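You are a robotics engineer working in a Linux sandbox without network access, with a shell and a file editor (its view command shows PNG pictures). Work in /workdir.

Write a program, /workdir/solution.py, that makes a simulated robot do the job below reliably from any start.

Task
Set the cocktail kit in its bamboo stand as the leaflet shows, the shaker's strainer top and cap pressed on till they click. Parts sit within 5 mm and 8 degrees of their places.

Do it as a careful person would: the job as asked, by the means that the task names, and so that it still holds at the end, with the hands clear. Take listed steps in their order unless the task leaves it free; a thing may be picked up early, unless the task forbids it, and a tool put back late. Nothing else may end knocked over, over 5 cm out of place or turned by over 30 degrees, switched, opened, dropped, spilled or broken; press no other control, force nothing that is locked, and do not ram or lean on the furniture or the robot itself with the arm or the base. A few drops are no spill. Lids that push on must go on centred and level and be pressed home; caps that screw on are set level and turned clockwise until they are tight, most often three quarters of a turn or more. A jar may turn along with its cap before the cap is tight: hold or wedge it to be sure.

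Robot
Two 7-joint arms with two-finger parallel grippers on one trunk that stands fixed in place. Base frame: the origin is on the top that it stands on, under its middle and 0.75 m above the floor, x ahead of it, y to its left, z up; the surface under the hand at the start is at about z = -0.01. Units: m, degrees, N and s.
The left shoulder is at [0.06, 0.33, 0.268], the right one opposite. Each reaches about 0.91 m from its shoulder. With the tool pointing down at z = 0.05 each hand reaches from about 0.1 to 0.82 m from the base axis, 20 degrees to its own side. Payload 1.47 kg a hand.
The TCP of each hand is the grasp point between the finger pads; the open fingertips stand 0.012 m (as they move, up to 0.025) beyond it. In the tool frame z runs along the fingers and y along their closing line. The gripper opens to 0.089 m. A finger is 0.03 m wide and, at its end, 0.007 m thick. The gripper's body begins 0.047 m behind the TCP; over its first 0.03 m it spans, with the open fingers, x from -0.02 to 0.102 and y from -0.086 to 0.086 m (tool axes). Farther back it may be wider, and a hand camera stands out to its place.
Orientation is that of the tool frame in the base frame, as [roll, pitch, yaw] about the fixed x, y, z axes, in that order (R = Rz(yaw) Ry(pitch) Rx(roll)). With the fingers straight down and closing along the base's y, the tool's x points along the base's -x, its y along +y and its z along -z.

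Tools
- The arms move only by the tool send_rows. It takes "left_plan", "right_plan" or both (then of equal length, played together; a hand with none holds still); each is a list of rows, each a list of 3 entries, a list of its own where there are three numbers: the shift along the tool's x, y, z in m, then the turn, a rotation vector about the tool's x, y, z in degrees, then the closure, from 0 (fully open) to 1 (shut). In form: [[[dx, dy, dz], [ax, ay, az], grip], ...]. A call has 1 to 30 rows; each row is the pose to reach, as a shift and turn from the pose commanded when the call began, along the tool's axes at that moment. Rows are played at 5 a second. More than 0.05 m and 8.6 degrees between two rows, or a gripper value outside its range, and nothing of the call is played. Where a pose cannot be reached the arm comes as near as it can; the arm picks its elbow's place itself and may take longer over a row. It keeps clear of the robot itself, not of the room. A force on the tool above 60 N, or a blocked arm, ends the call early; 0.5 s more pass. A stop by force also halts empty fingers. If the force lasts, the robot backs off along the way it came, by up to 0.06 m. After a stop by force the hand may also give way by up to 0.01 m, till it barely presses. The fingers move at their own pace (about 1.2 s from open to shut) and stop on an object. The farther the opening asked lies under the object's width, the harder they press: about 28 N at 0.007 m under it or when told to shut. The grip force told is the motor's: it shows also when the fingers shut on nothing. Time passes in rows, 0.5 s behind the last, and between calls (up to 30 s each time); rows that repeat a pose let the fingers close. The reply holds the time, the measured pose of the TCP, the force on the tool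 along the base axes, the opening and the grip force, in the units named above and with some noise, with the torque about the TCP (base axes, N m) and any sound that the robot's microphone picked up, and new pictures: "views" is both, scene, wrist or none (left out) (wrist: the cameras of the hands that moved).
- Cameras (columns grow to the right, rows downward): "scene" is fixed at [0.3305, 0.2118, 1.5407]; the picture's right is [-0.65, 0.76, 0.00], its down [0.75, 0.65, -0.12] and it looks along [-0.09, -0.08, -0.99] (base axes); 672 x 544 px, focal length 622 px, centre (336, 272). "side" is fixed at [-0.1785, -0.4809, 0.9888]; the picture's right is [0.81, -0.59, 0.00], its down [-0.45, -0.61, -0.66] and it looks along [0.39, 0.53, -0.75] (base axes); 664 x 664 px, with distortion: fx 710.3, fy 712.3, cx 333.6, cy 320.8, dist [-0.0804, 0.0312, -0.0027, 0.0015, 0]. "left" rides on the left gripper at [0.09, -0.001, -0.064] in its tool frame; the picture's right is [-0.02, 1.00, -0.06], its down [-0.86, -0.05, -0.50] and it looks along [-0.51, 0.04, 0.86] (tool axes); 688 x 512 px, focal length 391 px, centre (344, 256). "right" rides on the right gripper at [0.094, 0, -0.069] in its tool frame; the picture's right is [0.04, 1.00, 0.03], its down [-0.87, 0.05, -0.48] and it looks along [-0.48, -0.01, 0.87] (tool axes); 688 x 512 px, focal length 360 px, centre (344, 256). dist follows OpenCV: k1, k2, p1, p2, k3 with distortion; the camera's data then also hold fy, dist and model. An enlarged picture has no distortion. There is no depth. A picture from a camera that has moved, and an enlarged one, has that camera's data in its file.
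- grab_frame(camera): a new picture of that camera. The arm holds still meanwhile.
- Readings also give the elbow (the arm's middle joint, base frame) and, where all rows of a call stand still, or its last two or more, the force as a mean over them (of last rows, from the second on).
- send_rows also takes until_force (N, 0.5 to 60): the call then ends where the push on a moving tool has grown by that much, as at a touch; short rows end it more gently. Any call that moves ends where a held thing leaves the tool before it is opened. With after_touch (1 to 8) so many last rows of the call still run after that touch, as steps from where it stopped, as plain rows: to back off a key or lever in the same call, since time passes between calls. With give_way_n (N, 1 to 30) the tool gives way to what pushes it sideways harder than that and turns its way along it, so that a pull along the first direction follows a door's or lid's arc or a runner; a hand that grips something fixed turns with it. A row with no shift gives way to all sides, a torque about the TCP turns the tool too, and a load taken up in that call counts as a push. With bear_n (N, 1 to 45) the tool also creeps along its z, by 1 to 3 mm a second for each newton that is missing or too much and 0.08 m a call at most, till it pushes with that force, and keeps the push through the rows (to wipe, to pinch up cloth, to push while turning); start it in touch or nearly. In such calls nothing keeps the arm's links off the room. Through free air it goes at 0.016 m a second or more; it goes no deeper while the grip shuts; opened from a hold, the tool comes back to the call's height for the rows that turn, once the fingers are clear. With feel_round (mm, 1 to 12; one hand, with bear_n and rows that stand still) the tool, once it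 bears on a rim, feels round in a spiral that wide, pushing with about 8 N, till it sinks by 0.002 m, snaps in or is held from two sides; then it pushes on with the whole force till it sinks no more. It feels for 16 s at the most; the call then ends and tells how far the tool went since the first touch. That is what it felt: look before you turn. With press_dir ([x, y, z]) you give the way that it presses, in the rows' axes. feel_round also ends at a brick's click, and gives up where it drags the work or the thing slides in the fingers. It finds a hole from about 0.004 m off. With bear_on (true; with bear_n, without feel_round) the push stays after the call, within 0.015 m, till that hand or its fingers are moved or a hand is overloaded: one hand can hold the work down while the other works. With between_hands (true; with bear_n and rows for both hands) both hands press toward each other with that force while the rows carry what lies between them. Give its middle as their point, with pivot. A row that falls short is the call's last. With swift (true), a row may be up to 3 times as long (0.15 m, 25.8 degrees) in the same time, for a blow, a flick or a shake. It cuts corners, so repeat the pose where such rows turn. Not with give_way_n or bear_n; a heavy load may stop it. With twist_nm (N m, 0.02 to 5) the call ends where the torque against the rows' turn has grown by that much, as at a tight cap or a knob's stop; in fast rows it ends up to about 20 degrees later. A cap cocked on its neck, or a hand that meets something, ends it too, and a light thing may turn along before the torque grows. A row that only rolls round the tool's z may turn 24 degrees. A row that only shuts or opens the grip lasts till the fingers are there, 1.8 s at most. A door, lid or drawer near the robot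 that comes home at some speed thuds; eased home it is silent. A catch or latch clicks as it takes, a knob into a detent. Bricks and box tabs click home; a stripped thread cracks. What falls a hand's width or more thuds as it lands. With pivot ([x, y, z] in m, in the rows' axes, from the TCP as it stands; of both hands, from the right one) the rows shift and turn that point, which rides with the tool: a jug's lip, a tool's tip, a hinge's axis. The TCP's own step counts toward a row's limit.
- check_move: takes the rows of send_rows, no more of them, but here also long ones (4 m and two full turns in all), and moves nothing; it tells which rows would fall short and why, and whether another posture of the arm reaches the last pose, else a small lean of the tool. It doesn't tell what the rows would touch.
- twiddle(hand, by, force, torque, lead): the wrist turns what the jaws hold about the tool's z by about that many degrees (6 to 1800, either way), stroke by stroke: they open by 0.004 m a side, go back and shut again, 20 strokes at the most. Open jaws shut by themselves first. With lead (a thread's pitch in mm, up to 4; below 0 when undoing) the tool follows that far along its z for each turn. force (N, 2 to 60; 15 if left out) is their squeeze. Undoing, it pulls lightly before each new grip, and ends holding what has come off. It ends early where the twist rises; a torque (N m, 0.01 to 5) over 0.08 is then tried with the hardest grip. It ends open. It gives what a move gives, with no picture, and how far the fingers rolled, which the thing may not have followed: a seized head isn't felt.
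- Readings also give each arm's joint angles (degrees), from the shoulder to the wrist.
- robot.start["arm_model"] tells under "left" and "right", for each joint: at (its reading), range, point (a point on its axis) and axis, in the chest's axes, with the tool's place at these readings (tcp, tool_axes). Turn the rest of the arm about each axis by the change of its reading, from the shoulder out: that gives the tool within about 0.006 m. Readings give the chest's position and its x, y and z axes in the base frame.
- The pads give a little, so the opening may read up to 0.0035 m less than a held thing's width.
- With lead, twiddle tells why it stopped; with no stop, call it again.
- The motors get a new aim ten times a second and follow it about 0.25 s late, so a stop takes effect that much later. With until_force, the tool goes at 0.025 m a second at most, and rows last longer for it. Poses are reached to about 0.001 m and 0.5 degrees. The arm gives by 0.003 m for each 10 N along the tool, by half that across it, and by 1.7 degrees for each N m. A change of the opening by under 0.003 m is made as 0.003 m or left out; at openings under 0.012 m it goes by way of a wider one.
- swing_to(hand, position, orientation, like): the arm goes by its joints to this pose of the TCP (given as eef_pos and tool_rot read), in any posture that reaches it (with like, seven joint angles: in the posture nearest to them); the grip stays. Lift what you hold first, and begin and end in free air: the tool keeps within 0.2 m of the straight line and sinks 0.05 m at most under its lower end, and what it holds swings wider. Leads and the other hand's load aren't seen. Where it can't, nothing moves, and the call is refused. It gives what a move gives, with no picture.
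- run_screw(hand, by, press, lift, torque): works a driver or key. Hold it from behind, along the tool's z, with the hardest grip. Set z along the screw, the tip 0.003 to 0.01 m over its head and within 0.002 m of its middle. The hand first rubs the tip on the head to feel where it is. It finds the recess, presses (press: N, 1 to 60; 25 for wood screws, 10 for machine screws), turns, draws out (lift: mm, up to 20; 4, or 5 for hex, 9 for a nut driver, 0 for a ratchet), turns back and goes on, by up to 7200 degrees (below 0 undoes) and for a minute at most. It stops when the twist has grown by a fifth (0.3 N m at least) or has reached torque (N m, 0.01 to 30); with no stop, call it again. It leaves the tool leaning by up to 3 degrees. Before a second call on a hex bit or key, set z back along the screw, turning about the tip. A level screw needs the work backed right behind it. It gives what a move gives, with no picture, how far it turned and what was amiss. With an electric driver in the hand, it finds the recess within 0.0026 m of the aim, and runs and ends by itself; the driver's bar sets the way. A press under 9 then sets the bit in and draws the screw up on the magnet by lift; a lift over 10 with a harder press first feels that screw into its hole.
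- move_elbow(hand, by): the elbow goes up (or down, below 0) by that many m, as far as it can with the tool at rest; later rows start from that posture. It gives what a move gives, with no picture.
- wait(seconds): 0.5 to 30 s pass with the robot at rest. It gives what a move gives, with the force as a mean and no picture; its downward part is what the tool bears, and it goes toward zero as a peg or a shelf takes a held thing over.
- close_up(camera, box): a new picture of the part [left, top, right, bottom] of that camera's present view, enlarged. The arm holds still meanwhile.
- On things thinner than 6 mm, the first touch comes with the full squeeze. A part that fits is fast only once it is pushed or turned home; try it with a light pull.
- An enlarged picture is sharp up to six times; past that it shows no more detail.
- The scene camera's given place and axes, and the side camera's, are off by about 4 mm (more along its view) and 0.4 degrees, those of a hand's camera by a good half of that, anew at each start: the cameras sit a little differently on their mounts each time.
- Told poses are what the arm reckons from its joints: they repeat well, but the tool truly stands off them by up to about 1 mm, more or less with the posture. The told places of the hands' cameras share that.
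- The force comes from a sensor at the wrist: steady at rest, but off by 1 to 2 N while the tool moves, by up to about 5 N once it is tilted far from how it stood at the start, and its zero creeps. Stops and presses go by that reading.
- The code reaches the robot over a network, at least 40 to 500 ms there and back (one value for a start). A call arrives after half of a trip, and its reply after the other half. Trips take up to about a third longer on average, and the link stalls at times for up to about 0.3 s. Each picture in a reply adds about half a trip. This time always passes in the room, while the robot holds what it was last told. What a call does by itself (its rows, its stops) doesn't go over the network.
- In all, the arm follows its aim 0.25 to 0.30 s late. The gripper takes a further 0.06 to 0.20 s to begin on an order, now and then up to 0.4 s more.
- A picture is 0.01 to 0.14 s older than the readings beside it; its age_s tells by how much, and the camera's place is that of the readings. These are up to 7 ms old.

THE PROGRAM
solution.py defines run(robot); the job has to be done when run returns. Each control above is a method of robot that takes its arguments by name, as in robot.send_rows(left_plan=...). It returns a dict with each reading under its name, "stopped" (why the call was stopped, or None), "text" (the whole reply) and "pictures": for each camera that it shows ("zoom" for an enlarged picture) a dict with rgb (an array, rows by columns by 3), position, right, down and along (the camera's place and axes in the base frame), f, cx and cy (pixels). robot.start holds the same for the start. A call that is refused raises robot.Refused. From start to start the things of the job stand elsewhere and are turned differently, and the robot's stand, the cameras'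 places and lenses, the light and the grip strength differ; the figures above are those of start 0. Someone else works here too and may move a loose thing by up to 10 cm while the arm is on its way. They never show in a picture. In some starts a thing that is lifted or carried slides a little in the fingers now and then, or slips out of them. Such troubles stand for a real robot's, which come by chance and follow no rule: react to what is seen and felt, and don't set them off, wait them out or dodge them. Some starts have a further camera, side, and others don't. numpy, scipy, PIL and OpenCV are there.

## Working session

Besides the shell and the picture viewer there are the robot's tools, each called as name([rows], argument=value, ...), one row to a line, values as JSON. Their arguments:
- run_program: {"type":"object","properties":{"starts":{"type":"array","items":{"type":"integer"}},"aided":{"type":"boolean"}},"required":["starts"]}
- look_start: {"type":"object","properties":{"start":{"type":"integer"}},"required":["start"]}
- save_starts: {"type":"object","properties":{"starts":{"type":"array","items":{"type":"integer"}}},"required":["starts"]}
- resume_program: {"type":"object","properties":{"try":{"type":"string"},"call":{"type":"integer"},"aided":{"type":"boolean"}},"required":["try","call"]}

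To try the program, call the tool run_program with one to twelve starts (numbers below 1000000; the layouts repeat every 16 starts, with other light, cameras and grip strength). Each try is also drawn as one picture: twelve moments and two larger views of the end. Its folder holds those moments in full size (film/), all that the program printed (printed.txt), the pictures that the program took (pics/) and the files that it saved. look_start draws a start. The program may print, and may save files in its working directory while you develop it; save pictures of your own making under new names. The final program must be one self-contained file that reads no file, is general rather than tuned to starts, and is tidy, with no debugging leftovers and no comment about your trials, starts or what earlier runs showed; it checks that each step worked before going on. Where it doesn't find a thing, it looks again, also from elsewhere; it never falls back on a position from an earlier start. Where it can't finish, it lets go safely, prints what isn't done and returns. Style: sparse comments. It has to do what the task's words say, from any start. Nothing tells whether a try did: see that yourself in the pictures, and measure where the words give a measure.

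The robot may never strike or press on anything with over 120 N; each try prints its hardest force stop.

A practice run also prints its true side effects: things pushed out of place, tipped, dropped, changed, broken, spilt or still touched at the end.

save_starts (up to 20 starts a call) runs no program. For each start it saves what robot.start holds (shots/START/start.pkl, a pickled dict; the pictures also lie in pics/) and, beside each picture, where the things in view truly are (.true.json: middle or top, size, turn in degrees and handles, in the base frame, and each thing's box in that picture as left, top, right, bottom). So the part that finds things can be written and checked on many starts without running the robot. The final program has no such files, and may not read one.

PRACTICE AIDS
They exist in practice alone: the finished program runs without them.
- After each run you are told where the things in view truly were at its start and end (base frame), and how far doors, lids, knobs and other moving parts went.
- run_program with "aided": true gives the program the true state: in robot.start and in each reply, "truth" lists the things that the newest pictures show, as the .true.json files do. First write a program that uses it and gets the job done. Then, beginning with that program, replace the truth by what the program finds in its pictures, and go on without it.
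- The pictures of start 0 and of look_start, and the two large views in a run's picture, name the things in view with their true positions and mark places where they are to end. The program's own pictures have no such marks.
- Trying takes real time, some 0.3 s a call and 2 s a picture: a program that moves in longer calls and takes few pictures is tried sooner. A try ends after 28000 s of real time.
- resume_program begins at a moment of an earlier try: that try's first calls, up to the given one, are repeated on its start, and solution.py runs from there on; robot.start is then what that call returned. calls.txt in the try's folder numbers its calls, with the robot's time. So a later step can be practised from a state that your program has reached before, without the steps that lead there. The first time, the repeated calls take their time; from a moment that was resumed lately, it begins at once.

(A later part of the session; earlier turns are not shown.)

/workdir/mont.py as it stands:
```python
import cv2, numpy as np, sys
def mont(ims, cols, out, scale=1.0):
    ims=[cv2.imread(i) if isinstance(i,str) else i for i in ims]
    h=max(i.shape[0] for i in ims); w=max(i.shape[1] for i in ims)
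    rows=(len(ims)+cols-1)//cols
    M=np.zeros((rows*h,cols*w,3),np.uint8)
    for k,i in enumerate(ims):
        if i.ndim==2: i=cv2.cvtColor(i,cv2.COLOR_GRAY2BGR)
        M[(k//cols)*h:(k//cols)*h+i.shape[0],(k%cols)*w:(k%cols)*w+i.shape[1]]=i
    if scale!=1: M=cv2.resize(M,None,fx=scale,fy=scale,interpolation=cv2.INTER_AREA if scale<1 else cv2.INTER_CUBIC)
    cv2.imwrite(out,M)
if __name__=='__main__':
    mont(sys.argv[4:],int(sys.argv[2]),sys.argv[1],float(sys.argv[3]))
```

run_program(starts=[138,139,140,141,142,143,144,145])

```text
start 138: the program ran to its end; ended at 557 s after 324 calls; force stops 0; side effects: none; picture: runs/023_start138/film.png
truly, at the start (base frame, m): bamboo stand middle [0.332, 0.056, 0.015], turned 13.0 degrees; shaker tin middle [0.274, 0.397, 0.043], turned -85.0 degrees; copper jigger middle [0.389, 0.354, 0.035], turned 102.0 degrees; muddler middle [0.262, -0.084, 0.014], turned -109.0 degrees; bar spoon middle [0.258, -0.138, 0.007], turned -109.0 degrees; cocktail strainer middle [0.235, -0.194, 0.011], turned -111.0 degrees; flat bottle opener middle [0.216, -0.285, 0.006], turned -120.0 degrees; strainer top middle [0.207, 0.249, 0.017], turned 165.0 degrees; shaker cap middle [0.163, 0.143, 0.003], turned 115.0 degrees; leaflet middle [0.531, 0.441, 0.128], turned -79.0 degrees; tool rest middle [0.24, -0.186, 0.002], turned -109.0 degrees
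truly, at the end (base frame, m): bamboo stand middle [0.332, 0.057, 0.015], turned 13.0 degrees; shaker tin middle [0.24, 0.034, 0.061], turned -138.0 degrees; copper jigger middle [0.317, 0.026, 0.069], turned 5.0 degrees; muddler middle [0.304, 0.081, 0.091], turned -160.0 degrees; bar spoon middle [0.354, 0.093, 0.106], turned 12.0 degrees; cocktail strainer middle [0.419, 0.101, 0.08], turned 13.0 degrees; flat bottle opener middle [0.409, 0.044, 0.086], turned 13.0 degrees; strainer top middle [0.24, 0.034, 0.131], turned 157.0 degrees; shaker cap middle [0.24, 0.034, 0.155], turned 81.0 degrees
The kit is set.

start 139: the program ran to its end; ended at 706 s after 407 calls; force stops 0; side effects: none; picture: runs/023_start139/film.png
truly, at the start (base frame, m): bamboo stand middle [0.336, 0.034, 0.02], turned 96.0 degrees; shaker tin middle [0.289, 0.289, 0.049], turned 99.0 degrees; copper jigger middle [0.094, 0.182, 0.041], turned -65.0 degrees; muddler middle [0.22, -0.193, 0.019], turned -86.0 degrees; bar spoon middle [0.237, -0.246, 0.012], turned -86.0 degrees; cocktail strainer middle [0.239, -0.328, 0.016], turned -96.0 degrees; flat bottle opener middle [0.254, -0.409, 0.011], turned -72.0 degrees; strainer top middle [0.12, 0.018, 0.022], turned -101.0 degrees; shaker cap middle [0.28, 0.367, 0.007], turned -123.0 degrees; leaflet middle [0.582, 0.274, 0.132], turned -87.0 degrees; tool rest middle [0.241, -0.3, 0.007], turned -86.0 degrees
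truly, at the end (base frame, m): bamboo stand middle [0.336, 0.034, 0.02], turned 96.0 degrees; shaker tin middle [0.346, -0.063, 0.068], turned 149.0 degrees; copper jigger middle [0.364, 0.013, 0.076], turned -104.0 degrees; muddler middle [0.307, 0.008, 0.099], turned -99.0 degrees; bar spoon middle [0.305, 0.062, 0.115], turned 95.0 degrees; cocktail strainer middle [0.303, 0.13, 0.087], turned 96.0 degrees; flat bottle opener middle [0.357, 0.11, 0.094], turned -85.0 degrees; strainer top middle [0.346, -0.063, 0.141], turned -141.0 degrees; shaker cap middle [0.346, -0.063, 0.166], turned -73.0 degrees
The bottle opener: found no way to its place.
The bottle opener: it is not where it was.
The kit is set.

start 140: the program ran to its end; ended at 571 s after 335 calls; force stops 0; side effects: none; picture: runs/023_start140/film.png
truly, at the start (base frame, m): bamboo stand middle [0.336, 0.29, 0.015], turned 99.0 degrees; shaker tin middle [0.3, 0.522, 0.043], turned -94.0 degrees; copper jigger middle [0.214, 0.233, 0.035], turned -67.0 degrees; muddler middle [0.267, -0.023, 0.015], turned -100.0 degrees; bar spoon middle [0.27, -0.074, 0.008], turned -100.0 degrees; cocktail strainer middle [0.261, -0.145, 0.012], turned -108.0 degrees; flat bottle opener middle [0.233, -0.214, 0.007], turned -93.0 degrees; strainer top middle [0.093, 0.155, 0.017], turned -8.0 degrees; shaker cap middle [0.147, 0.24, 0.004], turned 19.0 degrees; leaflet middle [0.574, 0.487, 0.123], turned -89.0 degrees; tool rest middle [0.262, -0.122, 0.003], turned -100.0 degrees
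truly, at the end (base frame, m): bamboo stand middle [0.336, 0.29, 0.015], turned 99.0 degrees; shaker tin middle [0.351, 0.2, 0.06], turned -85.0 degrees; copper jigger middle [0.364, 0.273, 0.067], turned 32.0 degrees; muddler middle [0.312, 0.266, 0.088], turned -51.0 degrees; bar spoon middle [0.307, 0.315, 0.103], turned 99.0 degrees; cocktail strainer middle [0.3, 0.377, 0.078], turned 100.0 degrees; flat bottle opener middle [0.353, 0.362, 0.083], turned -82.0 degrees; strainer top middle [0.351, 0.2, 0.127], turned -43.0 degrees; shaker cap middle [0.351, 0.2, 0.15], turned 94.0 degrees
The kit is set.

start 141: the program ran to its end; ended at 594 s after 353 calls; force stops 0; side effects: none; picture: runs/023_start141/film.png
truly, at the start (base frame, m): bamboo stand middle [0.245, -0.075, 0.02], turned -40.0 degrees; shaker tin middle [0.252, 0.289, 0.049], turned 69.0 degrees; copper jigger middle [0.375, 0.121, 0.04], turned 12.0 degrees; muddler middle [0.343, -0.284, 0.019], turned -90.0 degrees; bar spoon middle [0.359, -0.343, 0.012], turned -79.0 degrees; cocktail strainer middle [0.345, -0.418, 0.016], turned -74.0 degrees; flat bottle opener middle [0.348, -0.488, 0.011], turned -79.0 degrees; strainer top middle [0.4, 0.201, 0.022], turned 57.0 degrees; shaker cap middle [0.125, 0.21, 0.008], turned -12.0 degrees; leaflet middle [0.621, 0.112, 0.121], turned -88.0 degrees; tool rest middle [0.355, -0.389, 0.007], turned -90.0 degrees
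truly, at the end (base frame, m): bamboo stand middle [0.245, -0.075, 0.02], turned -40.0 degrees; shaker tin middle [0.171, -0.014, 0.067], turned -39.0 degrees; copper jigger middle [0.212, -0.081, 0.075], turned -95.0 degrees; muddler middle [0.247, -0.038, 0.097], turned 148.0 degrees; bar spoon middle [0.288, -0.071, 0.113], turned -40.0 degrees; cocktail strainer middle [0.334, -0.118, 0.086], turned -40.0 degrees; flat bottle opener middle [0.282, -0.143, 0.092], turned 140.0 degrees; strainer top middle [0.171, -0.014, 0.138], turned 17.0 degrees; shaker cap middle [0.171, -0.014, 0.162], turned 41.0 degrees
The kit is set.

start 142: the program ran to its end; ended at 612 s after 342 calls; force stops 0; side effects: none; picture: runs/023_start142/film.png
truly, at the start (base frame, m): bamboo stand middle [0.501, -0.043, 0.019], turned 30.0 degrees; shaker tin middle [0.819, -0.293, 0.05], turned 25.0 degrees; copper jigger middle [0.432, -0.313, 0.04], turned -56.0 degrees; muddler middle [0.38, 0.084, 0.018], turned 167.0 degrees; bar spoon middle [0.322, 0.084, 0.011], turned 167.0 degrees; cocktail strainer middle [0.244, 0.11, 0.015], turned 175.0 degrees; flat bottle opener middle [0.152, 0.121, 0.009], turned 175.0 degrees; strainer top middle [0.596, -0.237, 0.021], turned -140.0 degrees; shaker cap middle [0.535, -0.397, 0.006], turned 8.0 degrees; tool rest middle [0.268, 0.097, 0.005], turned 167.0 degrees; leaflet middle [0.426, -0.556, 0.116], turned 142.0 degrees
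truly, at the end (base frame, m): bamboo stand middle [0.501, -0.043, 0.019], turned 30.0 degrees; shaker tin middle [0.412, -0.095, 0.069], turned 168.0 degrees; copper jigger middle [0.495, -0.078, 0.077], turned -25.0 degrees; muddler middle [0.463, -0.027, 0.101], turned 172.0 degrees; bar spoon middle [0.512, 0.002, 0.118], turned 30.0 degrees; cocktail strainer middle [0.578, 0.03, 0.089], turned 30.0 degrees; flat bottle opener middle [0.584, -0.031, 0.095], turned 30.0 degrees; strainer top middle [0.412, -0.095, 0.145], turned -110.0 degrees; shaker cap middle [0.412, -0.095, 0.171], turned 37.0 degrees
The kit is set.

start 143: the program ran to its end; ended at 606 s after 368 calls; force stops 0; side effects: none; picture: runs/023_start143/film.png
truly, at the start (base frame, m): bamboo stand middle [0.233, 0.161, 0.015], turned 3.0 degrees; shaker tin middle [0.274, -0.141, 0.045], turned 32.0 degrees; copper jigger middle [0.437, 0.082, 0.036], turned -163.0 degrees; muddler middle [0.472, -0.075, 0.015], turned -111.0 degrees; bar spoon middle [0.465, -0.131, 0.008], turned -111.0 degrees; cocktail strainer middle [0.437, -0.201, 0.012], turned -111.0 degrees; flat bottle opener middle [0.415, -0.285, 0.006], turned -103.0 degrees; strainer top middle [0.441, 0.389, 0.017], turned 46.0 degrees; shaker cap middle [0.285, 0.322, 0.003], turned -138.0 degrees; tool rest middle [0.445, -0.182, 0.002], turned -111.0 degrees; leaflet middle [0.626, 0.281, 0.117], turned -96.0 degrees
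truly, at the end (base frame, m): bamboo stand middle [0.233, 0.161, 0.015], turned 3.0 degrees; shaker tin middle [0.133, 0.158, 0.064], turned -10.0 degrees; copper jigger middle [0.21, 0.133, 0.072], turned -114.0 degrees; muddler middle [0.209, 0.192, 0.095], turned 77.0 degrees; bar spoon middle [0.263, 0.195, 0.112], turned 3.0 degrees; cocktail strainer middle [0.331, 0.19, 0.084], turned 3.0 degrees; flat bottle opener middle [0.309, 0.136, 0.09], turned 2.0 degrees; strainer top middle [0.133, 0.158, 0.138], turned 2.0 degrees; shaker cap middle [0.133, 0.158, 0.163], turned -180.0 degrees
The bar spoon: the fingers did not close on it.
The kit is set.

start 144: the program ran to its end; ended at 604 s after 323 calls; force stops 0; side effects: none; picture: runs/023_start144/film.png
truly, at the start (base frame, m): bamboo stand middle [0.273, 0.075, 0.014], turned -85.0 degrees; shaker tin middle [0.45, -0.045, 0.042], turned 96.0 degrees; copper jigger middle [0.144, 0.208, 0.033], turned 58.0 degrees; muddler middle [0.297, -0.181, 0.013], turned -81.0 degrees; bar spoon middle [0.314, -0.229, 0.006], turned -81.0 degrees; cocktail strainer middle [0.316, -0.298, 0.01], turned -86.0 degrees; flat bottle opener middle [0.347, -0.391, 0.005], turned -63.0 degrees; strainer top middle [0.263, 0.396, 0.016], turned 72.0 degrees; shaker cap middle [0.418, 0.231, 0.002], turned 168.0 degrees; tool rest middle [0.324, -0.28, 0.001], turned -81.0 degrees; leaflet middle [0.555, 0.395, 0.127], turned -83.0 degrees
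truly, at the end (base frame, m): bamboo stand middle [0.273, 0.075, 0.014], turned -85.0 degrees; shaker tin middle [0.265, 0.168, 0.059], turned 36.0 degrees; copper jigger middle [0.246, 0.094, 0.067], turned -5.0 degrees; muddler middle [0.301, 0.099, 0.088], turned 80.0 degrees; bar spoon middle [0.302, 0.047, 0.104], turned -85.0 degrees; cocktail strainer middle [0.305, -0.017, 0.078], turned -84.0 degrees; flat bottle opener middle [0.254, 0.002, 0.083], turned -84.0 degrees; strainer top middle [0.265, 0.168, 0.129], turned 57.0 degrees; shaker cap middle [0.265, 0.168, 0.152], turned -146.0 degrees
The kit is set.

start 145: the program ran to its end; ended at 1668 s after 785 calls; force stops 0; side effects: kit opener was dropped, not set down; picture: runs/023_start145/film.png
truly, at the start (base frame, m): bamboo stand middle [0.453, 0.006, 0.017], turned 160.0 degrees; shaker tin middle [0.29, 0.135, 0.046], turned 104.0 degrees; copper jigger middle [0.29, 0.41, 0.038], turned 129.0 degrees; muddler middle [0.307, -0.161, 0.017], turned -96.0 degrees; bar spoon middle [0.314, -0.217, 0.01], turned -96.0 degrees; cocktail strainer middle [0.304, -0.289, 0.014], turned -96.0 degrees; flat bottle opener middle [0.293, -0.376, 0.009], turned -87.0 degrees; strainer top middle [0.136, 0.062, 0.02], turned 36.0 degrees; shaker cap middle [0.298, 0.231, 0.005], turned 42.0 degrees; tool rest middle [0.307, -0.269, 0.005], turned -96.0 degrees; leaflet middle [0.568, 0.448, 0.127], turned -96.0 degrees
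truly, at the end (base frame, m): bamboo stand middle [0.453, 0.006, 0.017], turned 160.0 degrees; shaker tin middle [0.544, -0.027, 0.065], turned 128.0 degrees; copper jigger middle [0.483, 0.022, 0.072], turned 64.0 degrees; muddler middle [0.464, -0.031, 0.095], turned -51.0 degrees; bar spoon middle [0.414, -0.013, 0.11], turned 159.0 degrees; cocktail strainer middle [0.355, 0.018, 0.084], turned 160.0 degrees; flat bottle opener middle [0.631, 0.53, -0.003], turned -66.0 degrees; strainer top middle [0.544, -0.027, 0.136], turned -75.0 degrees; shaker cap middle [0.544, -0.027, 0.16], turned -6.0 degrees
The strainer top: it is not where it was.
The bottle opener: found no way to its place.
The bottle opener: it slipped out of the fingers.
The bottle opener: found no way to its place.
The bottle opener: no hand can get at it.
The bottle opener: no hand can get at it.
The bottle opener: no hand can get at it.
The bottle opener: there was no room to grip it.
The bottle opener: no hand can get at it.
The bottle opener: no hand can get at it.
The bottle opener: no hand can get at it.
The bottle opener: there was no room to grip it.
The bottle opener: no hand can get at it.
The bottle opener: no hand can get at it.
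The bottle opener: no hand can get at it.
The bottle opener: no hand can get at it.
The bottle opener: there was no room to grip it.
The bottle opener: no hand can get at it.
The bottle opener: there was no room to grip it.
Not done: bottle opener.
```

```bash
cd /workdir; ls runs/023_start145; grep -n "left the tool\|thud" runs/023_start145/calls.txt | cut -c1-300; sed -n '285,400p' runs/023_start145/calls.txt | cut -c1-220
```

```text
calls.txt
film
film.png
pics
printed.txt
solution.py
285 513.2 s send_rows
286 513.4 s close_up
287 516.4 s send_rows
288 517.9 s send_rows
289 520.1 s send_rows
290 524.4 s swing_to
291 527.6 s swing_to
292 529.9 s swing_to
293 531.1 s swing_to
294 531.6 s grab_frame
295 531.9 s close_up
296 532.1 s close_up
297 534.8 s send_rows
298 535.0 s grab_frame
299 535.2 s close_up
300 539.2 s send_rows
301 543.0 s send_rows
302 544.6 s send_rows
303 546.1 s send_rows
304 548.0 s send_rows
305 548.1 s grab_frame
306 548.4 s close_up
307 548.6 s close_up
308 552.8 s send_rows
309 554.5 s swing_to
310 558.5 s swing_to
311 558.6 s close_up
312 560.0 s send_rows
313 560.2 s close_up
314 563.4 s send_rows
315 565.1 s send_rows
316 567.5 s send_rows
317 571.6 s swing_to
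318 574.1 s swing_to
319 576.0 s swing_to
320 579.1 s swing_to
321 582.0 s swing_to
322 583.1 s wait
323 583.2 s close_up
324 583.5 s grab_frame
325 586.5 s send_rows
326 586.6 s close_up
327 586.9 s close_up
328 590.7 s send_rows
329 608.0 s send_rows
330 608.9 s send_rows
331 609.0 s close_up
332 609.3 s close_up
333 611.7 s send_rows
334 611.9 s close_up
335 612.2 s close_up
336 613.7 s wait
337 613.8 s close_up
338 614.1 s close_up
339 617.8 s send_rows
340 635.2 s send_rows
341 636.1 s send_rows
342 636.2 s close_up
343 636.5 s close_up
344 638.5 s send_rows
345 639.4 s send_rows
346 642.1 s swing_to
347 644.0 s swing_to
348 645.3 s send_rows
349 648.8 s send_rows
350 650.1 s send_rows
351 651.8 s send_rows
352 653.8 s send_rows
353 656.4 s wait
354 659.7 s swing_to
355 662.2 s swing_to
356 665.2 s swing_to
357 667.9 s swing_to
358 670.6 s swing_to
359 671.7 s wait
360 671.9 s close_up
361 674.2 s swing_to
362 676.2 s swing_to
363 677.4 s wait
364 677.5 s close_up
365 680.0 s swing_to
366 682.3 s swing_to
367 685.0 s swing_to
368 686.2 s wait
369 686.3 s close_up
370 687.8 s swing_to
371 689.0 s wait
372 689.1 s close_up
373 690.9 s swing_to
374 691.0 s close_up
375 691.3 s close_up
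376 709.6 s send_rows
377 711.9 s swing_to
378 714.1 s swing_to
379 714.2 s close_up
380 715.6 s send_rows
381 715.8 s grab_frame
382 718.8 s send_rows
383 721.6 s send_rows
384 722.5 s send_rows
385 724.2 s send_rows
386 726.7 s send_rows
387 728.6 s send_rows
388 731.1 s swing_to
389 733.8 s wait
390 737.3 s swing_to
391 739.1 s swing_to
392 740.7 s swing_to
393 741.8 s wait
394 742.0 s close_up
395 744.1 s swing_to
396 745.2 s wait
397 745.4 s close_up
398 747.0 s swing_to
399 748.5 s swing_to
400 751.1 s swing_to
```

View /workdir/runs/023_start145/film.png

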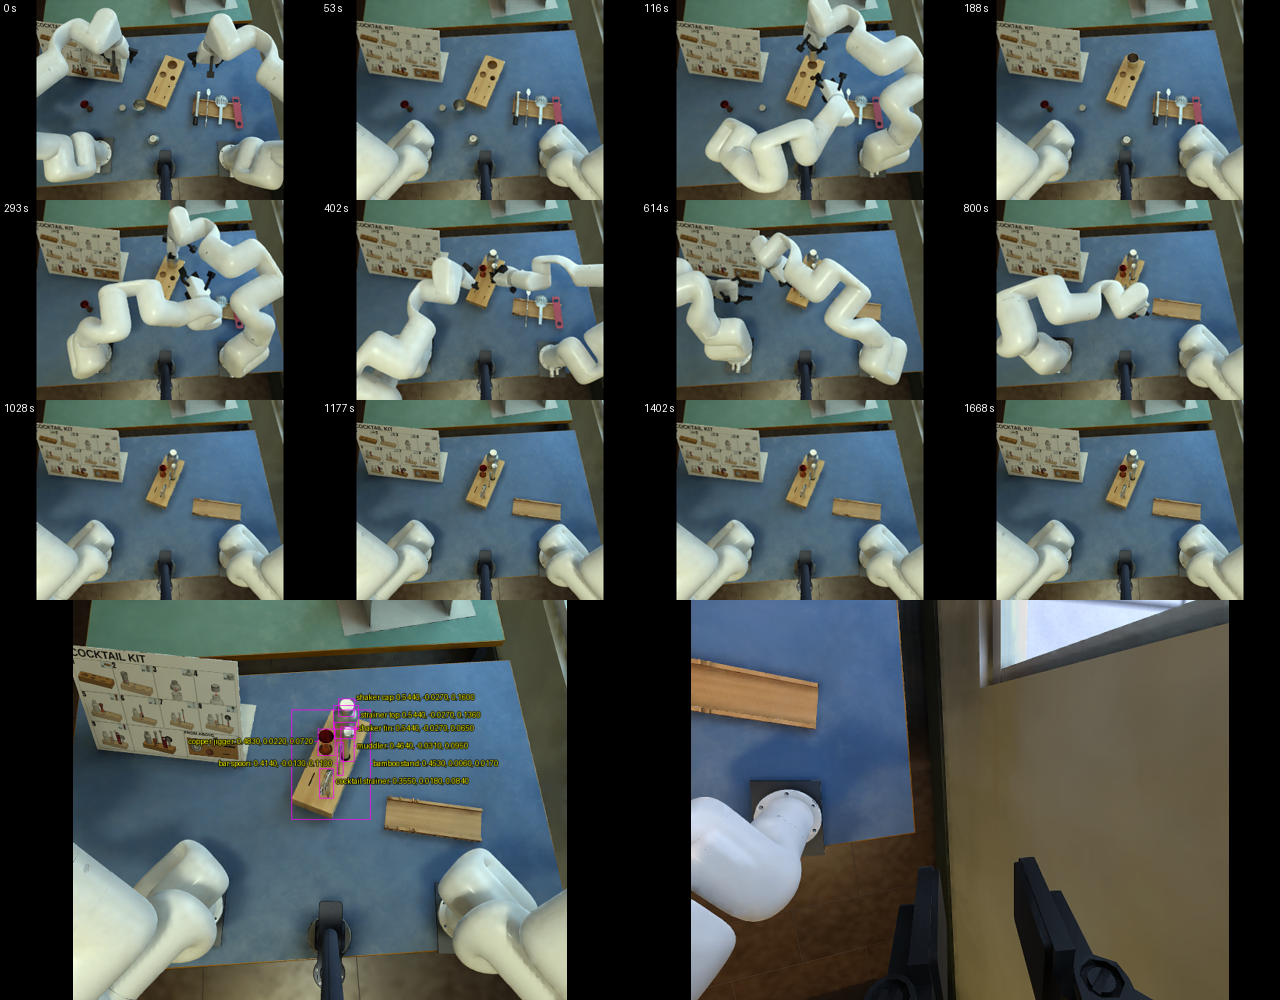

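```bash
cd /workdir && ls runs/023_start145/pics | head -400 | grep png | tr '\n' ' '; echo; sed -n '400,520p' runs/023_start145/calls.txt | cut -c1-100 | awk '{printf "%s:%s:%s  ", $1,$2,$4}'
```

```text
000_left.png 000_right.png 000_scene.png 000_side.png 006_scene.png 007_right.png 008_left.png 009_side.png 012_left.png 016_left.png 019_left.png 024_right.png 028_right.png 031_right.png 037_zoom.png 041_zoom.png 048_zoom.png 052_zoom.png 055_zoom.png 056_zoom.png 061_zoom.png 064_zoom.png 076_zoom.png 077_zoom.png 079_zoom.png 080_zoom.png 088_zoom.png 089_zoom.png 095_zoom.png 098_zoom.png 105_zoom.png 108_zoom.png 115_zoom.png 119_zoom.png 122_zoom.png 123_zoom.png 128_zoom.png 130_zoom.png 140_zoom.png 141_right.png 143_zoom.png 144_zoom.png 151_zoom.png 152_zoom.png 175_zoom.png 177_zoom.png 189_zoom.png 190_zoom.png 192_zoom.png 193_zoom.png 200_zoom.png 201_zoom.png 210_zoom.png 213_zoom.png 222_zoom.png 223_zoom.png 225_zoom.png 226_zoom.png 232_zoom.png 233_zoom.png 240_zoom.png 242_right.png 252_zoom.png 253_right.png 255_zoom.png 256_right.png 263_zoom.png 264_right.png 269_zoom.png 271_zoom.png 287_zoom.png 288_right.png 290_zoom.png 291_right.png 298_zoom.png 299_right.png 317_zoom.png 318_zoom.png 322_zoom.png 323_zoom.png 325_zoom.png 334_right.png 335_zoom.png 336_zoom.png 338_right.png 339_zoom.png 345_right.png 346_zoom.png 347_zoom.png 352_zoom.png 354_zoom.png 365_zoom.png 366_right.png 368_zoom.png 369_zoom.png 373_zoom.png 374_zoom.png 376_zoom.png 377_zoom.png 380_zoom.png 381_zoom.png 385_zoom.png 386_zoom.png 404_zoom.png 408_zoom.png 414_zoom.png 417_zoom.png 419_zoom.png 420_zoom.png 424_zoom.png 426_right.png 440_zoom.png 443_zoom.png 448_zoom.png 451_zoom.png 453_zoom.png 454_zoom.png 460_zoom.png 462_zoom.png 478_zoom.png 481_zoom.png 486_zoom.png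 488_zoom.png 491_zoom.png 492_zoom.png 495_zoom.png 496_zoom.png 500_zoom.png 503_zoom.png 508_zoom.png 511_zoom.png 515_zoom.png 516_zoom.png 521_zoom.png 524_zoom.png 529_zoom.png 531_zoom.png 534_zoom.png 535_zoom.png 546_zoom.png 549_zoom.png 555_zoom.png 558_zoom.png 559_zoom.png 564_zoom.png 567_zoom.png 573_zoom.png 576_zoom.png 579_zoom.png 580_zoom.png 583_left.png 586_left.png 590_left.png 594_right.png 597_right.png 600_right.png 602_scene.png 603_side.png 607_zoom.png 609_zoom.png 613_zoom.png 615_zoom.png 617_zoom.png 618_zoom.png 621_left.png 625_left.png 628_left.png 632_right.png 635_right.png 638_right.png 640_scene.png 641_side.png 645_zoom.png 648_zoom.png 654_zoom.png 656_zoom.png 659_zoom.png 660_zoom.png 673_zoom.png 676_zoom.png 682_zoom.png 684_zoom.png 688_zoom.png 689_zoom.png 691_zoom.png 692_zoom.png 697_zoom.png 700_zoom.png 705_zoom.png 708_zoom.png 711_zoom.png 712_zoom.png 716_zoom.png 719_zoom.png 724_zoom.png 726_zoom.png 730_zoom.png 731_zoom.png 734_left.png 737_left.png 
400:751.1:swing_to  401:752.3:wait  402:752.4:close_up  403:755.4:swing_to  404:756.6:wait  405:756.7:close_up  406:759.4:swing_to  407:759.5:close_up  408:759.8:close_up  409:779.6:send_rows  410:782.0:swing_to  411:784.0:swing_to  412:786.1:swing_to  413:786.3:close_up  414:787.7:send_rows  415:787.9:close_up  416:791.7:send_rows  417:793.9:send_rows  418:794.8:send_rows  419:796.5:send_rows  420:799.0:send_rows  421:800.0:send_rows  422:803.5:swing_to  423:805.4:swing_to  424:809.0:swing_to  425:810.8:swing_to  426:813.5:wait  427:817.0:swing_to  428:818.1:wait  429:818.3:close_up  430:821.4:swing_to  431:822.6:wait  432:822.7:close_up  433:826.7:swing_to  434:829.6:swing_to  435:831.5:swing_to  436:832.6:wait  437:832.8:close_up  438:834.1:wait  439:834.3:close_up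  440:836.3:swing_to  441:839.1:swing_to  442:839.3:close_up  443:839.5:close_up  444:858.5:wait  445:858.8:close_up  446:859.0:close_up  447:875.0:wait  448:877.6:swing_to  449:878.7:wait  450:878.9:close_up  451:881.7:swing_to  452:882.9:wait  453:883.0:close_up  454:885.8:swing_to  455:888.6:swing_to  456:891.5:swing_to  457:892.7:wait  458:892.8:close_up  459:894.7:swing_to  460:895.9:wait  461:896.0:close_up  462:897.7:swing_to  463:899.5:swing_to  464:901.8:swing_to  465:902.0:close_up  466:902.2:close_up  467:921.6:wait  468:924.2:swing_to  469:925.3:wait  470:925.4:close_up  471:927.8:swing_to  472:928.9:wait  473:929.0:close_up  474:932.1:swing_to  475:935.1:swing_to  476:937.5:swing_to  477:938.7:wait  478:938.8:close_up  479:940.1:wait  480:940.3:close_up  481:943.3:swing_to  482:946.3:swing_to  483:946.4:close_up  484:946.6:close_up  485:966.0:send_rows  486:967.9:swing_to  487:969.7:send_rows  488:973.8:send_rows  489:977.7:send_rows  490:979.2:send_rows  491:981.9:wait  492:983.5:swing_to  493:984.6:wait  494:984.8:close_up  495:988.9:swing_to  496:990.1:wait  497:990.2:close_up  498:993.0:swing_to  499:995.7:swing_to  500:998.8:swing_to  501:1000.9:swing_to  502:1002.0:wait  503:1002.2:close_up  504:1005.2:swing_to  505:1008.0:swing_to  506:1008.1:close_up  507:1008.4:close_up  508:1028.5:wait  509:1030.5:swing_to  510:1031.6:wait  511:1031.8:close_up  512:1035.0:swing_to  513:1036.2:wait  514:1036.3:close_up  515:1038.6:swing_to  516:1042.9:swing_to  517:1045.5:swing_to  518:1047.9:swing_to  519:1049.1:wait  520:1049.2:close_up  
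```

```bash
cd /workdir && P=runs/023_start145/pics; python3 mont.py v/a.png 4 0.62 $P/{352_zoom,354_zoom,365_zoom,366_right,368_zoom,369_zoom,373_zoom,374_zoom,376_zoom,377_zoom,380_zoom,381_zoom,385_zoom,386_zoom,404_zoom,408_zoom}.png; python3 mont.py v/b.png 4 0.62 $P/{414_zoom,420_zoom,424_zoom,426_right,440_zoom,443_zoom,448_zoom,454_zoom,460_zoom,462_zoom,478_zoom,481_zoom,486_zoom,488_zoom,491_zoom,492_zoom}.png; cat rec.py; cat exp/e5.py; cat exp/devhooks.py
```

```text
import pickle,glob,cv2,numpy as np
def calls(run):
    out=[]; f=open(f'/workdir/runs/{run}/rec.pkl','rb')
    while True:
        try: out.append(pickle.load(f))
        except Exception: break
    files=sorted(glob.glob(f'/workdir/runs/{run}/pics/*.png'),key=lambda p:int(p.split('/')[-1].split('_')[0]))
    later=iter([p for p in files if '/000_' not in p])
    for n,k,r in out:
        if isinstance(r,dict):
            for c,p in r['pictures'].items(): p['file']=f'/workdir/runs/{run}/pics/000_{c}.png' if n=='start' else next(later,None)
    return out
def fill(r):
    r=dict(r); r['pictures']={c:dict(p,rgb=cv2.imread(p['file'])[:,:,::-1].copy()) for c,p in r['pictures'].items()}
    return r
class End(BaseException): pass
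class Replay:
    class Refused(Exception): pass
    def __init__(s,run,upto=10**9):
        s.c=calls(run); s.i=0; s.start=fill(s.c[0][2]); s.upto=min(upto,len(s.c)-1)
    def __getattr__(s,n):
        def f(**k):
            s.i+=1
            if s.i>s.upto: raise End('end')
            m,_,r=s.c[s.i]
            if m!=n and not {m,n}<={'close_up','grab_frame'}: raise End(f'diverged at {s.i}: {n} vs {m}')
            if isinstance(r,str): raise s.Refused(r)
            return fill(r)
        return f
_run=run
def run(robot):
    try: _run(Recorder(robot))
    except Exception: note(traceback.format_exc()); raise
import time, pickle, traceback, os
np.set_printoptions(precision=2,suppress=True,linewidth=200)
_LOG=[None,0,0.0,0]
def _fmt(a):
    if isinstance(a,float): return '%.4g'%a
    if type(a).__name__=='dict_values': return str(np.array(list(a)))
    if isinstance(a,Grasp):
        c=apply(inverse(a.pose),a.point)
        return 'h%d w%.1f a%d%s pad(%d,%d)'%(a.point[2]*1e3+.5,a.width*1e3,between(a.pose[:3,2],-EZ)/DEG+.5,'+' if a.pose[2,0]<=1e-6 else '-',c[0]*1e3,(fingertip(a.width)-c[2])*1e3)
    return str(a)
def note(*a):
    if _LOG[0] is None: _LOG[0]=open('notes.txt','w',buffering=1)
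    _LOG[0].write('[%d %.0f] '%(_LOG[1],_LOG[2])+' '.join(map(_fmt,a))+'\n')
def keep(tag,views,*things):
    ims=[]
    for v in views:
        if v is None: continue
        im=v.rgb[:,:,::-1].copy()
        for th in things:
            P,_=th.edges(v.eye)
            for p,k in zip(v.project(P),v.shows(P)):
                if abs(p).max()<5000: cv2.circle(im,(int(round(p[0]*8)),int(round(p[1]*8))),8,(0,255,0) if k else (0,0,255),-1,cv2.LINE_AA,3)
        ims.append(im)
    if ims:
        h=max(i.shape[0] for i in ims); _LOG[3]+=1
        cv2.imwrite('k%03d_%03d_%s.jpg'%(_LOG[1],_LOG[3],tag.split()[-1]),np.hstack([np.pad(i,((0,h-i.shape[0]),(0,0),(0,0))) for i in ims]))
class Recorder:
    def __init__(s,robot):
        s.r=robot; s.start=robot.start; s.Refused=robot.Refused; s.f=open('rec.pkl','wb'); s.truth={}
        s.dump('start',{},robot.start)
    def dump(s,n,k,r):
        if isinstance(r,dict):
            for t in r.get('truth') or []: s.truth[t['name']]=t
            r=dict(r); r['pictures']={c:{a:b for a,b in p.items() if a!='rgb'} for c,p in (r.get('pictures') or {}).items()}
        pickle.dump((n,k,r),s.f); s.f.flush()
    def __getattr__(s,n):
        def f(**k):
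            _LOG[1]+=1
            try: r=getattr(s.r,n)(**k)
            except s.Refused as e: s.dump(n,k,str(e)); raise
            _LOG[2]=r.get('clock',_LOG[2]); s.dump(n,k,r)
            extra=[l for l in r['text'].splitlines() if not l.startswith(('clock','left','right','chest','stopped'))]
            if r.get('stopped') or (extra and not r.get('pictures')): note('    !',n,(r.get('stopped') or '')[:110],' | '.join(extra)[:400])
            return r
        return f
NAMES={'bamboo stand':STAND,'shaker tin':TIN,'strainer top':TOP,'shaker cap':CAP,'copper jigger':JIGGER,'muddler':MUDDLER,'bar spoon':SPOON,'cocktail strainer':STRAINER,'flat bottle opener':OPENER,'tool rest':REST,'leaflet':LEAFLET}
def true_thing(truth,n):
    t=truth[n]; s=truth['bamboo stand']['size'][0]/0.28 if n!='leaflet' else t['size'][0]/0.42; sh=NAMES[n]
    R=turn(EZ*t['yaw']*DEG)
    if t['tilt']>45: R=R@turn(EX*-math.pi/2)
    return Thing(sh,pose(np.array(t['centre'])-R@sh.middle*s,R),s)
def tell(job,part):
    tr=job.rig.robot.truth; n=[k for k in NAMES if NAMES[k] is part.shape][0]
    if n not in tr: return ''
    s=tr['bamboo stand']; t=tr[n]; k=s['size'][0]/0.28
    return 'TRUE %s yaw %d tilt %d'%(apply(inverse(upright(s['centre'],s['yaw']*DEG)),t['centre'])*1e3/k,wrap((t['yaw']-s['yaw'])*DEG)/DEG,t['tilt'])
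```

View /workdir/v/a.png

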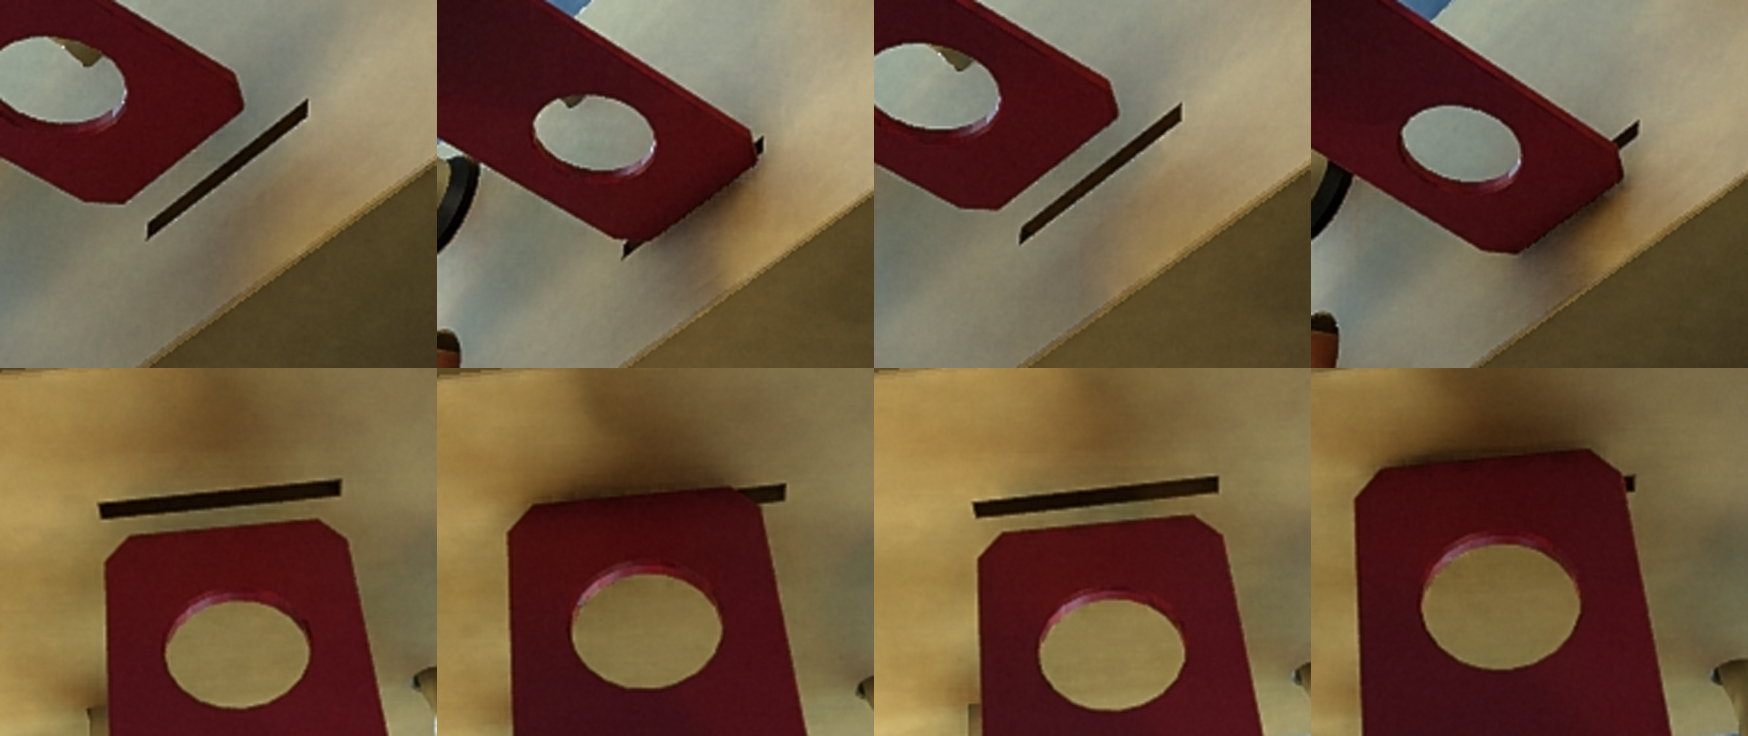

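View /workdir/v/b.png

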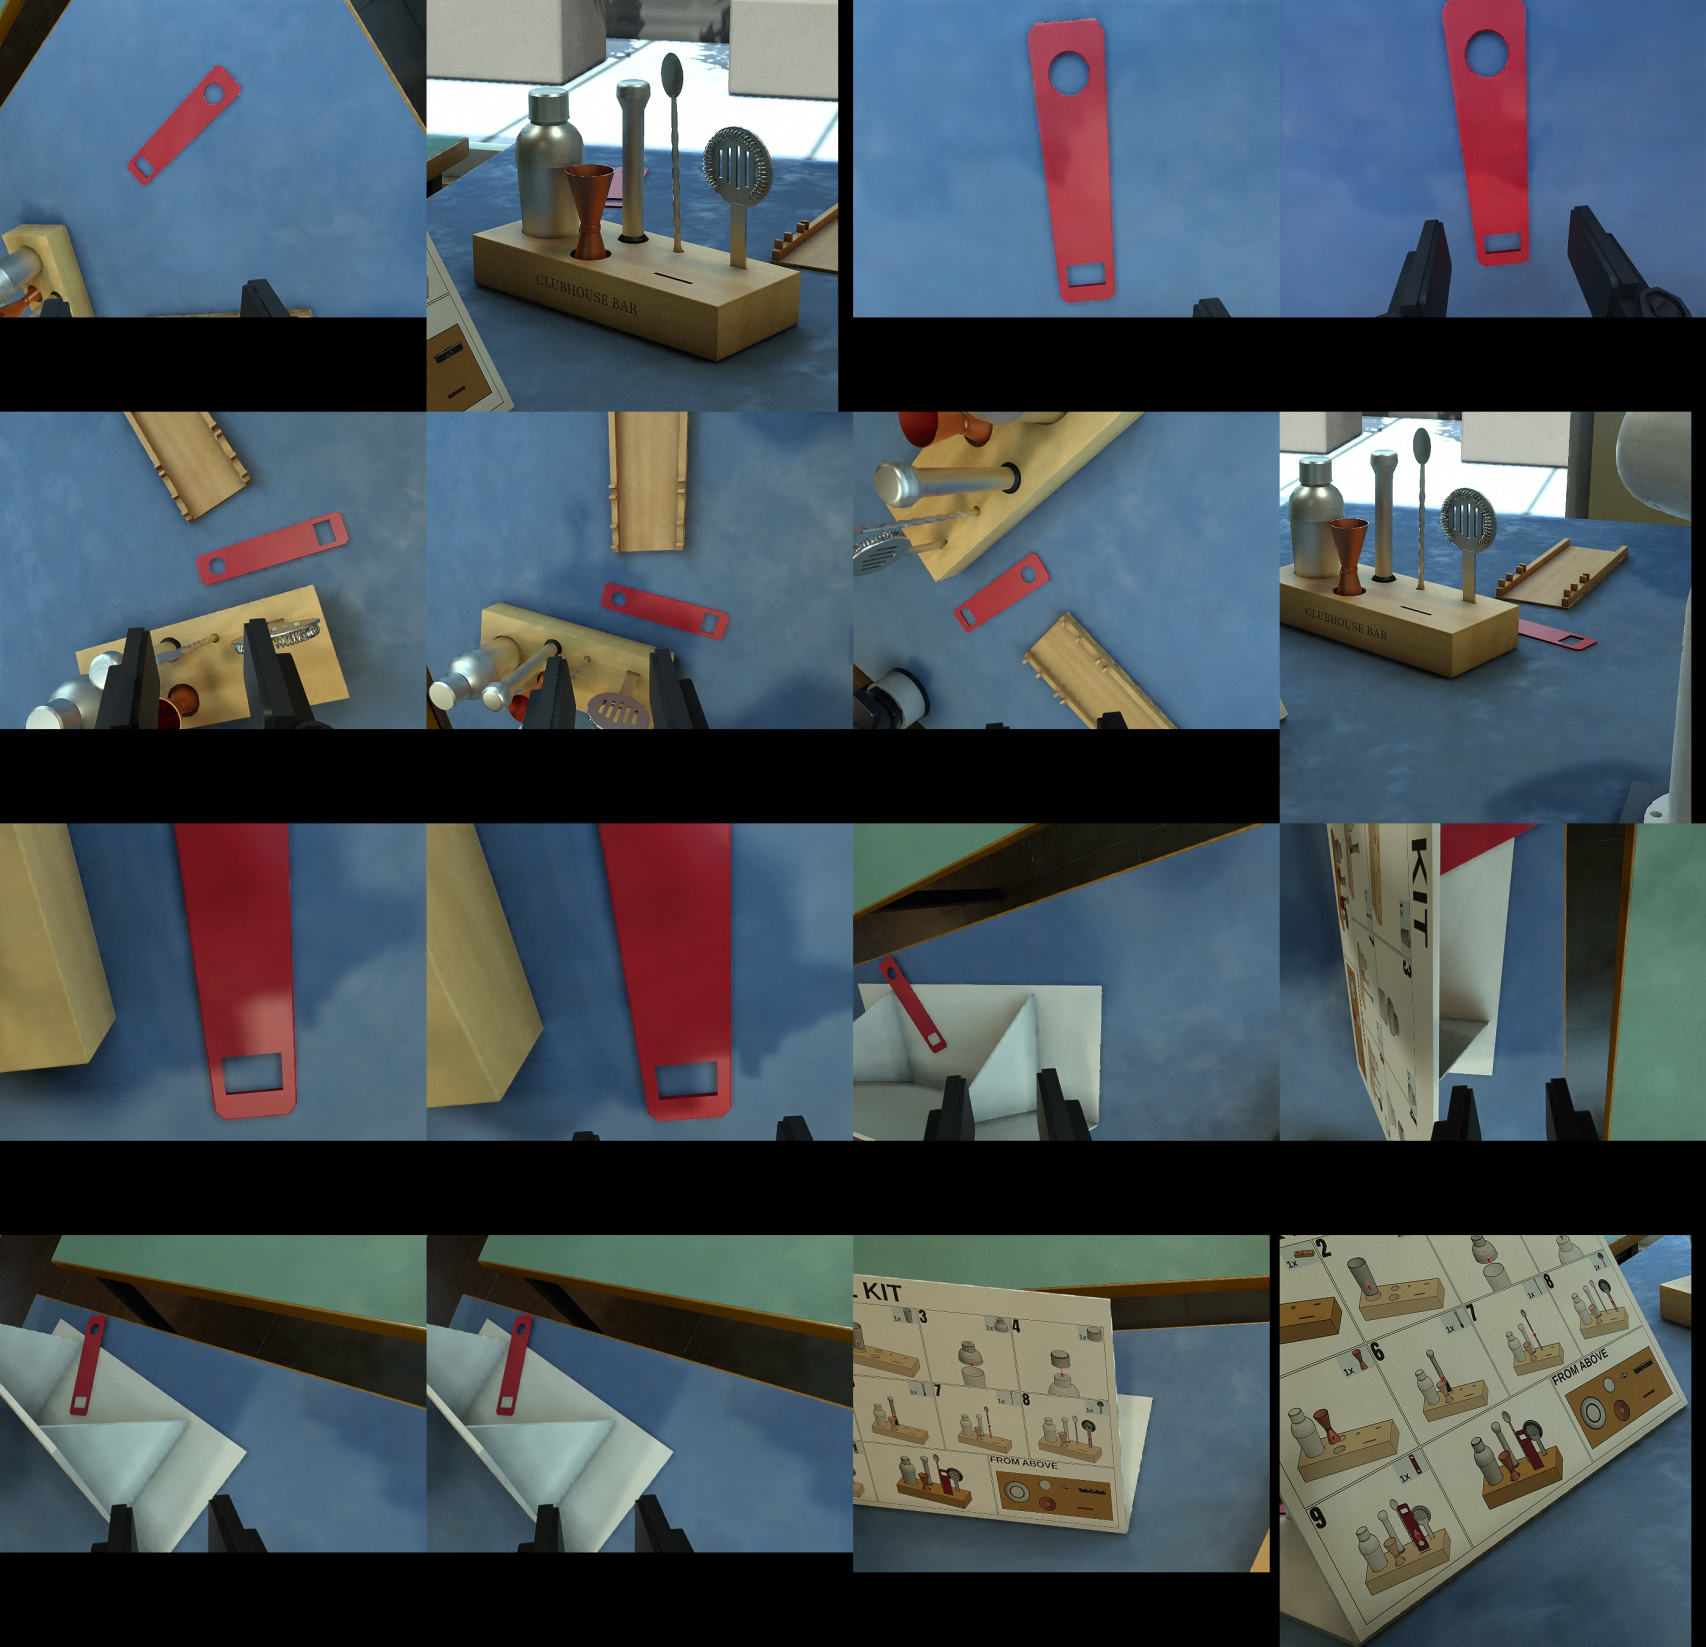

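```bash
cd /workdir; P=runs/023_start145/pics; python3 - <<'E'
import cv2,numpy as np
P='/workdir/runs/023_start145/pics/'
rows=[]
for a,b in ((368,369),(373,374),(380,381),(385,386)):
    A=cv2.imread(P+f'{a}_zoom.png')[330:490,490:680]; B=cv2.imread(P+f'{b}_zoom.png')[70:230,200:390]
    rows.append(np.vstack([cv2.resize(x,None,fx=2.3,fy=2.3,interpolation=cv2.INTER_CUBIC) for x in (A,B)]))
cv2.imwrite('/workdir/v/a.png',np.hstack(rows))
E
ls exp; cat exp/st2.py; for d in runs/02[012]_* runs/01[256]_*; do awk -v d=$d '/ take /{p=$4" "$5" "$6" "$7" "$8" "$9" "$10" "$11" "$12" "$13" "$14} /blocked|felt/{ if (p ~ /opener/) print d,p,$0}' $d/notes.txt; done | cut -c1-200
```

```text
c1.py
carry.py
cl.py
devhooks.py
e1.py
e2.py
e3.py
e4.py
e5.py
e6.py
e7.py
e8.py
grab.py
hook.py
hook2.py
lib.py
lib2.py
st.py
st2.py
t1.py
t10.py
t11.py
t12.py
t13.py
t14.py
t15.py
t16.py
t17.py
t18.py
t19.py
t2.py
t20.py
t21.py
t3.py
t4.py
t5.py
t6.py
t7.py
t8.py
t9.py
import glob,re,sys,collections
D=collections.defaultdict(list); C=collections.Counter()
for f in sorted(glob.glob('/workdir/runs/0[12]*_*/notes.txt')):
    if int(f.split('/')[-2][:3])<int(sys.argv[1]): continue
    part=None; b=None; h=''
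    for l in open(f):
        m=re.search(r'\] take (\w+ ?\w*) (left|right)',l)
        if m: part=m.group(1)+('' if 'None' in l else ' HO')
        m=re.search(r'(blocked|felt|sunk) \[([^\]]*)\]',l)
        if m:
            v=[float(x) for x in m.group(2).split()]
            if m.group(1)=='blocked': b=v
            elif m.group(1)=='felt': D[part].append('%s(%.1f,%.1f,%.0f)%s'%(f.split('/')[-2][-3:],*b,'+' if v[2]<-5 else '-'))
            elif b is None: C[part]+=1
        if ' at [' in l or 'check' in l: b=None
for k in sorted(set(D)|set(C)): print(k,'clean',C[k],' '.join(D[k]))
runs/021_start124 bottle opener left h96 w36.4 a45+ pad(-8,7) None    [313 524]   blocked [ 0.11 -0.47  0.47]
runs/021_start124 bottle opener left h96 w36.4 a45+ pad(-8,7) None    [314 533]   felt [ -1.04   0.27 -35.76] [-0.4  0.   1. ]
runs/022_start130 bottle opener right h75 w35.5 a60+ pad(-7,7) None    [288 505]   blocked [ 0.7  -0.1   0.35]
runs/022_start130 bottle opener right h75 w35.5 a60+ pad(-7,7) None    [289 525]   felt [  0.44  -0.78 -36.54] [-0.9  2.4  6.1]
runs/022_start131 bottle opener right h77 w36.8 a75- pad(3,7) None    [293 469]   blocked [-0.03 -0.64  0.08]
runs/022_start131 bottle opener right h77 w36.8 a75- pad(3,7) None    [294 476]   felt [ -0.83  -0.14 -36.85] [ 0.1 -0.8  1.2]
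runs/022_start133 bottle opener left h84 w39.7 a90+ pad(0,10) h157 w2.6 a0+ pad(0,18) [352 595]   blocked [-0.96 -0.92  0.48]
runs/022_start133 bottle opener left h84 w39.7 a90+ pad(0,10) h157 w2.6 a0+ pad(0,18) [353 612]   felt [ 0.89 -3.09  0.39] [-1.4  0.   6.3]
runs/022_start133 bottle opener left h84 w39.7 a90+ pad(0,10) h157 w2.6 a0+ pad(0,18) [362 626]   blocked [-1.01 -1.92  0.91]
runs/022_start133 bottle opener left h84 w39.7 a90+ pad(0,10) h157 w2.6 a0+ pad(0,18) [363 643]   felt [ 0.43 -0.81  0.22] [2.  0.4 5.7]
runs/022_start133 bottle opener left h84 w39.7 a90+ pad(0,10) h157 w2.6 a0+ pad(0,18) [372 661]   blocked [0.99 0.43 0.64]
runs/022_start133 bottle opener left h84 w39.7 a90+ pad(0,10) h157 w2.6 a0+ pad(0,18) [373 670]   felt [  1.18  -1.19 -39.13] [0.1 0.2 0.1]
runs/022_start136 bottle opener right h66 w35.9 a60+ pad(-7,7) h142 w2.4 a0+ pad(0,17) [333 581]   blocked [-0.59 -0.06  0.67]
runs/022_start136 bottle opener right h66 w35.9 a60+ pad(-7,7) h142 w2.4 a0+ pad(0,17) [334 588]   felt [  0.33  -0.11 -34.91] [-0.8 -0.1  0.3]
runs/015_start104 bottle opener right h66 w35.9 a90+ pad(0,8) h142 w2.4 a0+ pad(0,17) [539 853]   blocked [-0.2   1.09  0.28]
runs/015_start104 bottle opener right h66 w35.9 a90+ pad(0,8) h142 w2.4 a0+ pad(0,17) [540 873]   felt [ -0.51   2.05 -35.2 ] [1.8 3.4 6.8]
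runs/016_start112 bottle opener right h146 w37.5 a30+ pad(-5,11) None    [315 524]   blocked [-0.2   0.17  0.25]
runs/016_start112 bottle opener right h146 w37.5 a30+ pad(-5,11) None    [316 541]   felt [-3.24 -0.1  -0.17] [-0.8 -0.1  6. ]
runs/016_start112 bottle opener right h146 w37.5 a30+ pad(-5,11) None    [327 554]   blocked [0.37 0.73 0.28]
runs/016_start112 bottle opener right h146 w37.5 a30+ pad(-5,11) None    [328 562]   felt [ -0.81   0.31 -37.03] [-0.4  0.3  0.3]
runs/016_start114 bottle opener right h75 w35.4 a60+ pad(-7,7) None    [307 489]   blocked [0.2  0.25 0.1 ]
runs/016_start114 bottle opener right h75 w35.4 a60+ pad(-7,7) None    [308 494]   felt [ -0.63   0.7  -35.36] [-0.8 -0.1  0.6]
runs/016_start115 bottle opener right h78 w36.8 a75- pad(3,7) None    [379 634]   blocked [-0.47 -0.44  0.04]
runs/016_start115 bottle opener right h78 w36.8 a75- pad(3,7) None    [380 641]   felt [  0.05  -0.2  -36.83] [ 0.3 -0.8  0.5]
```

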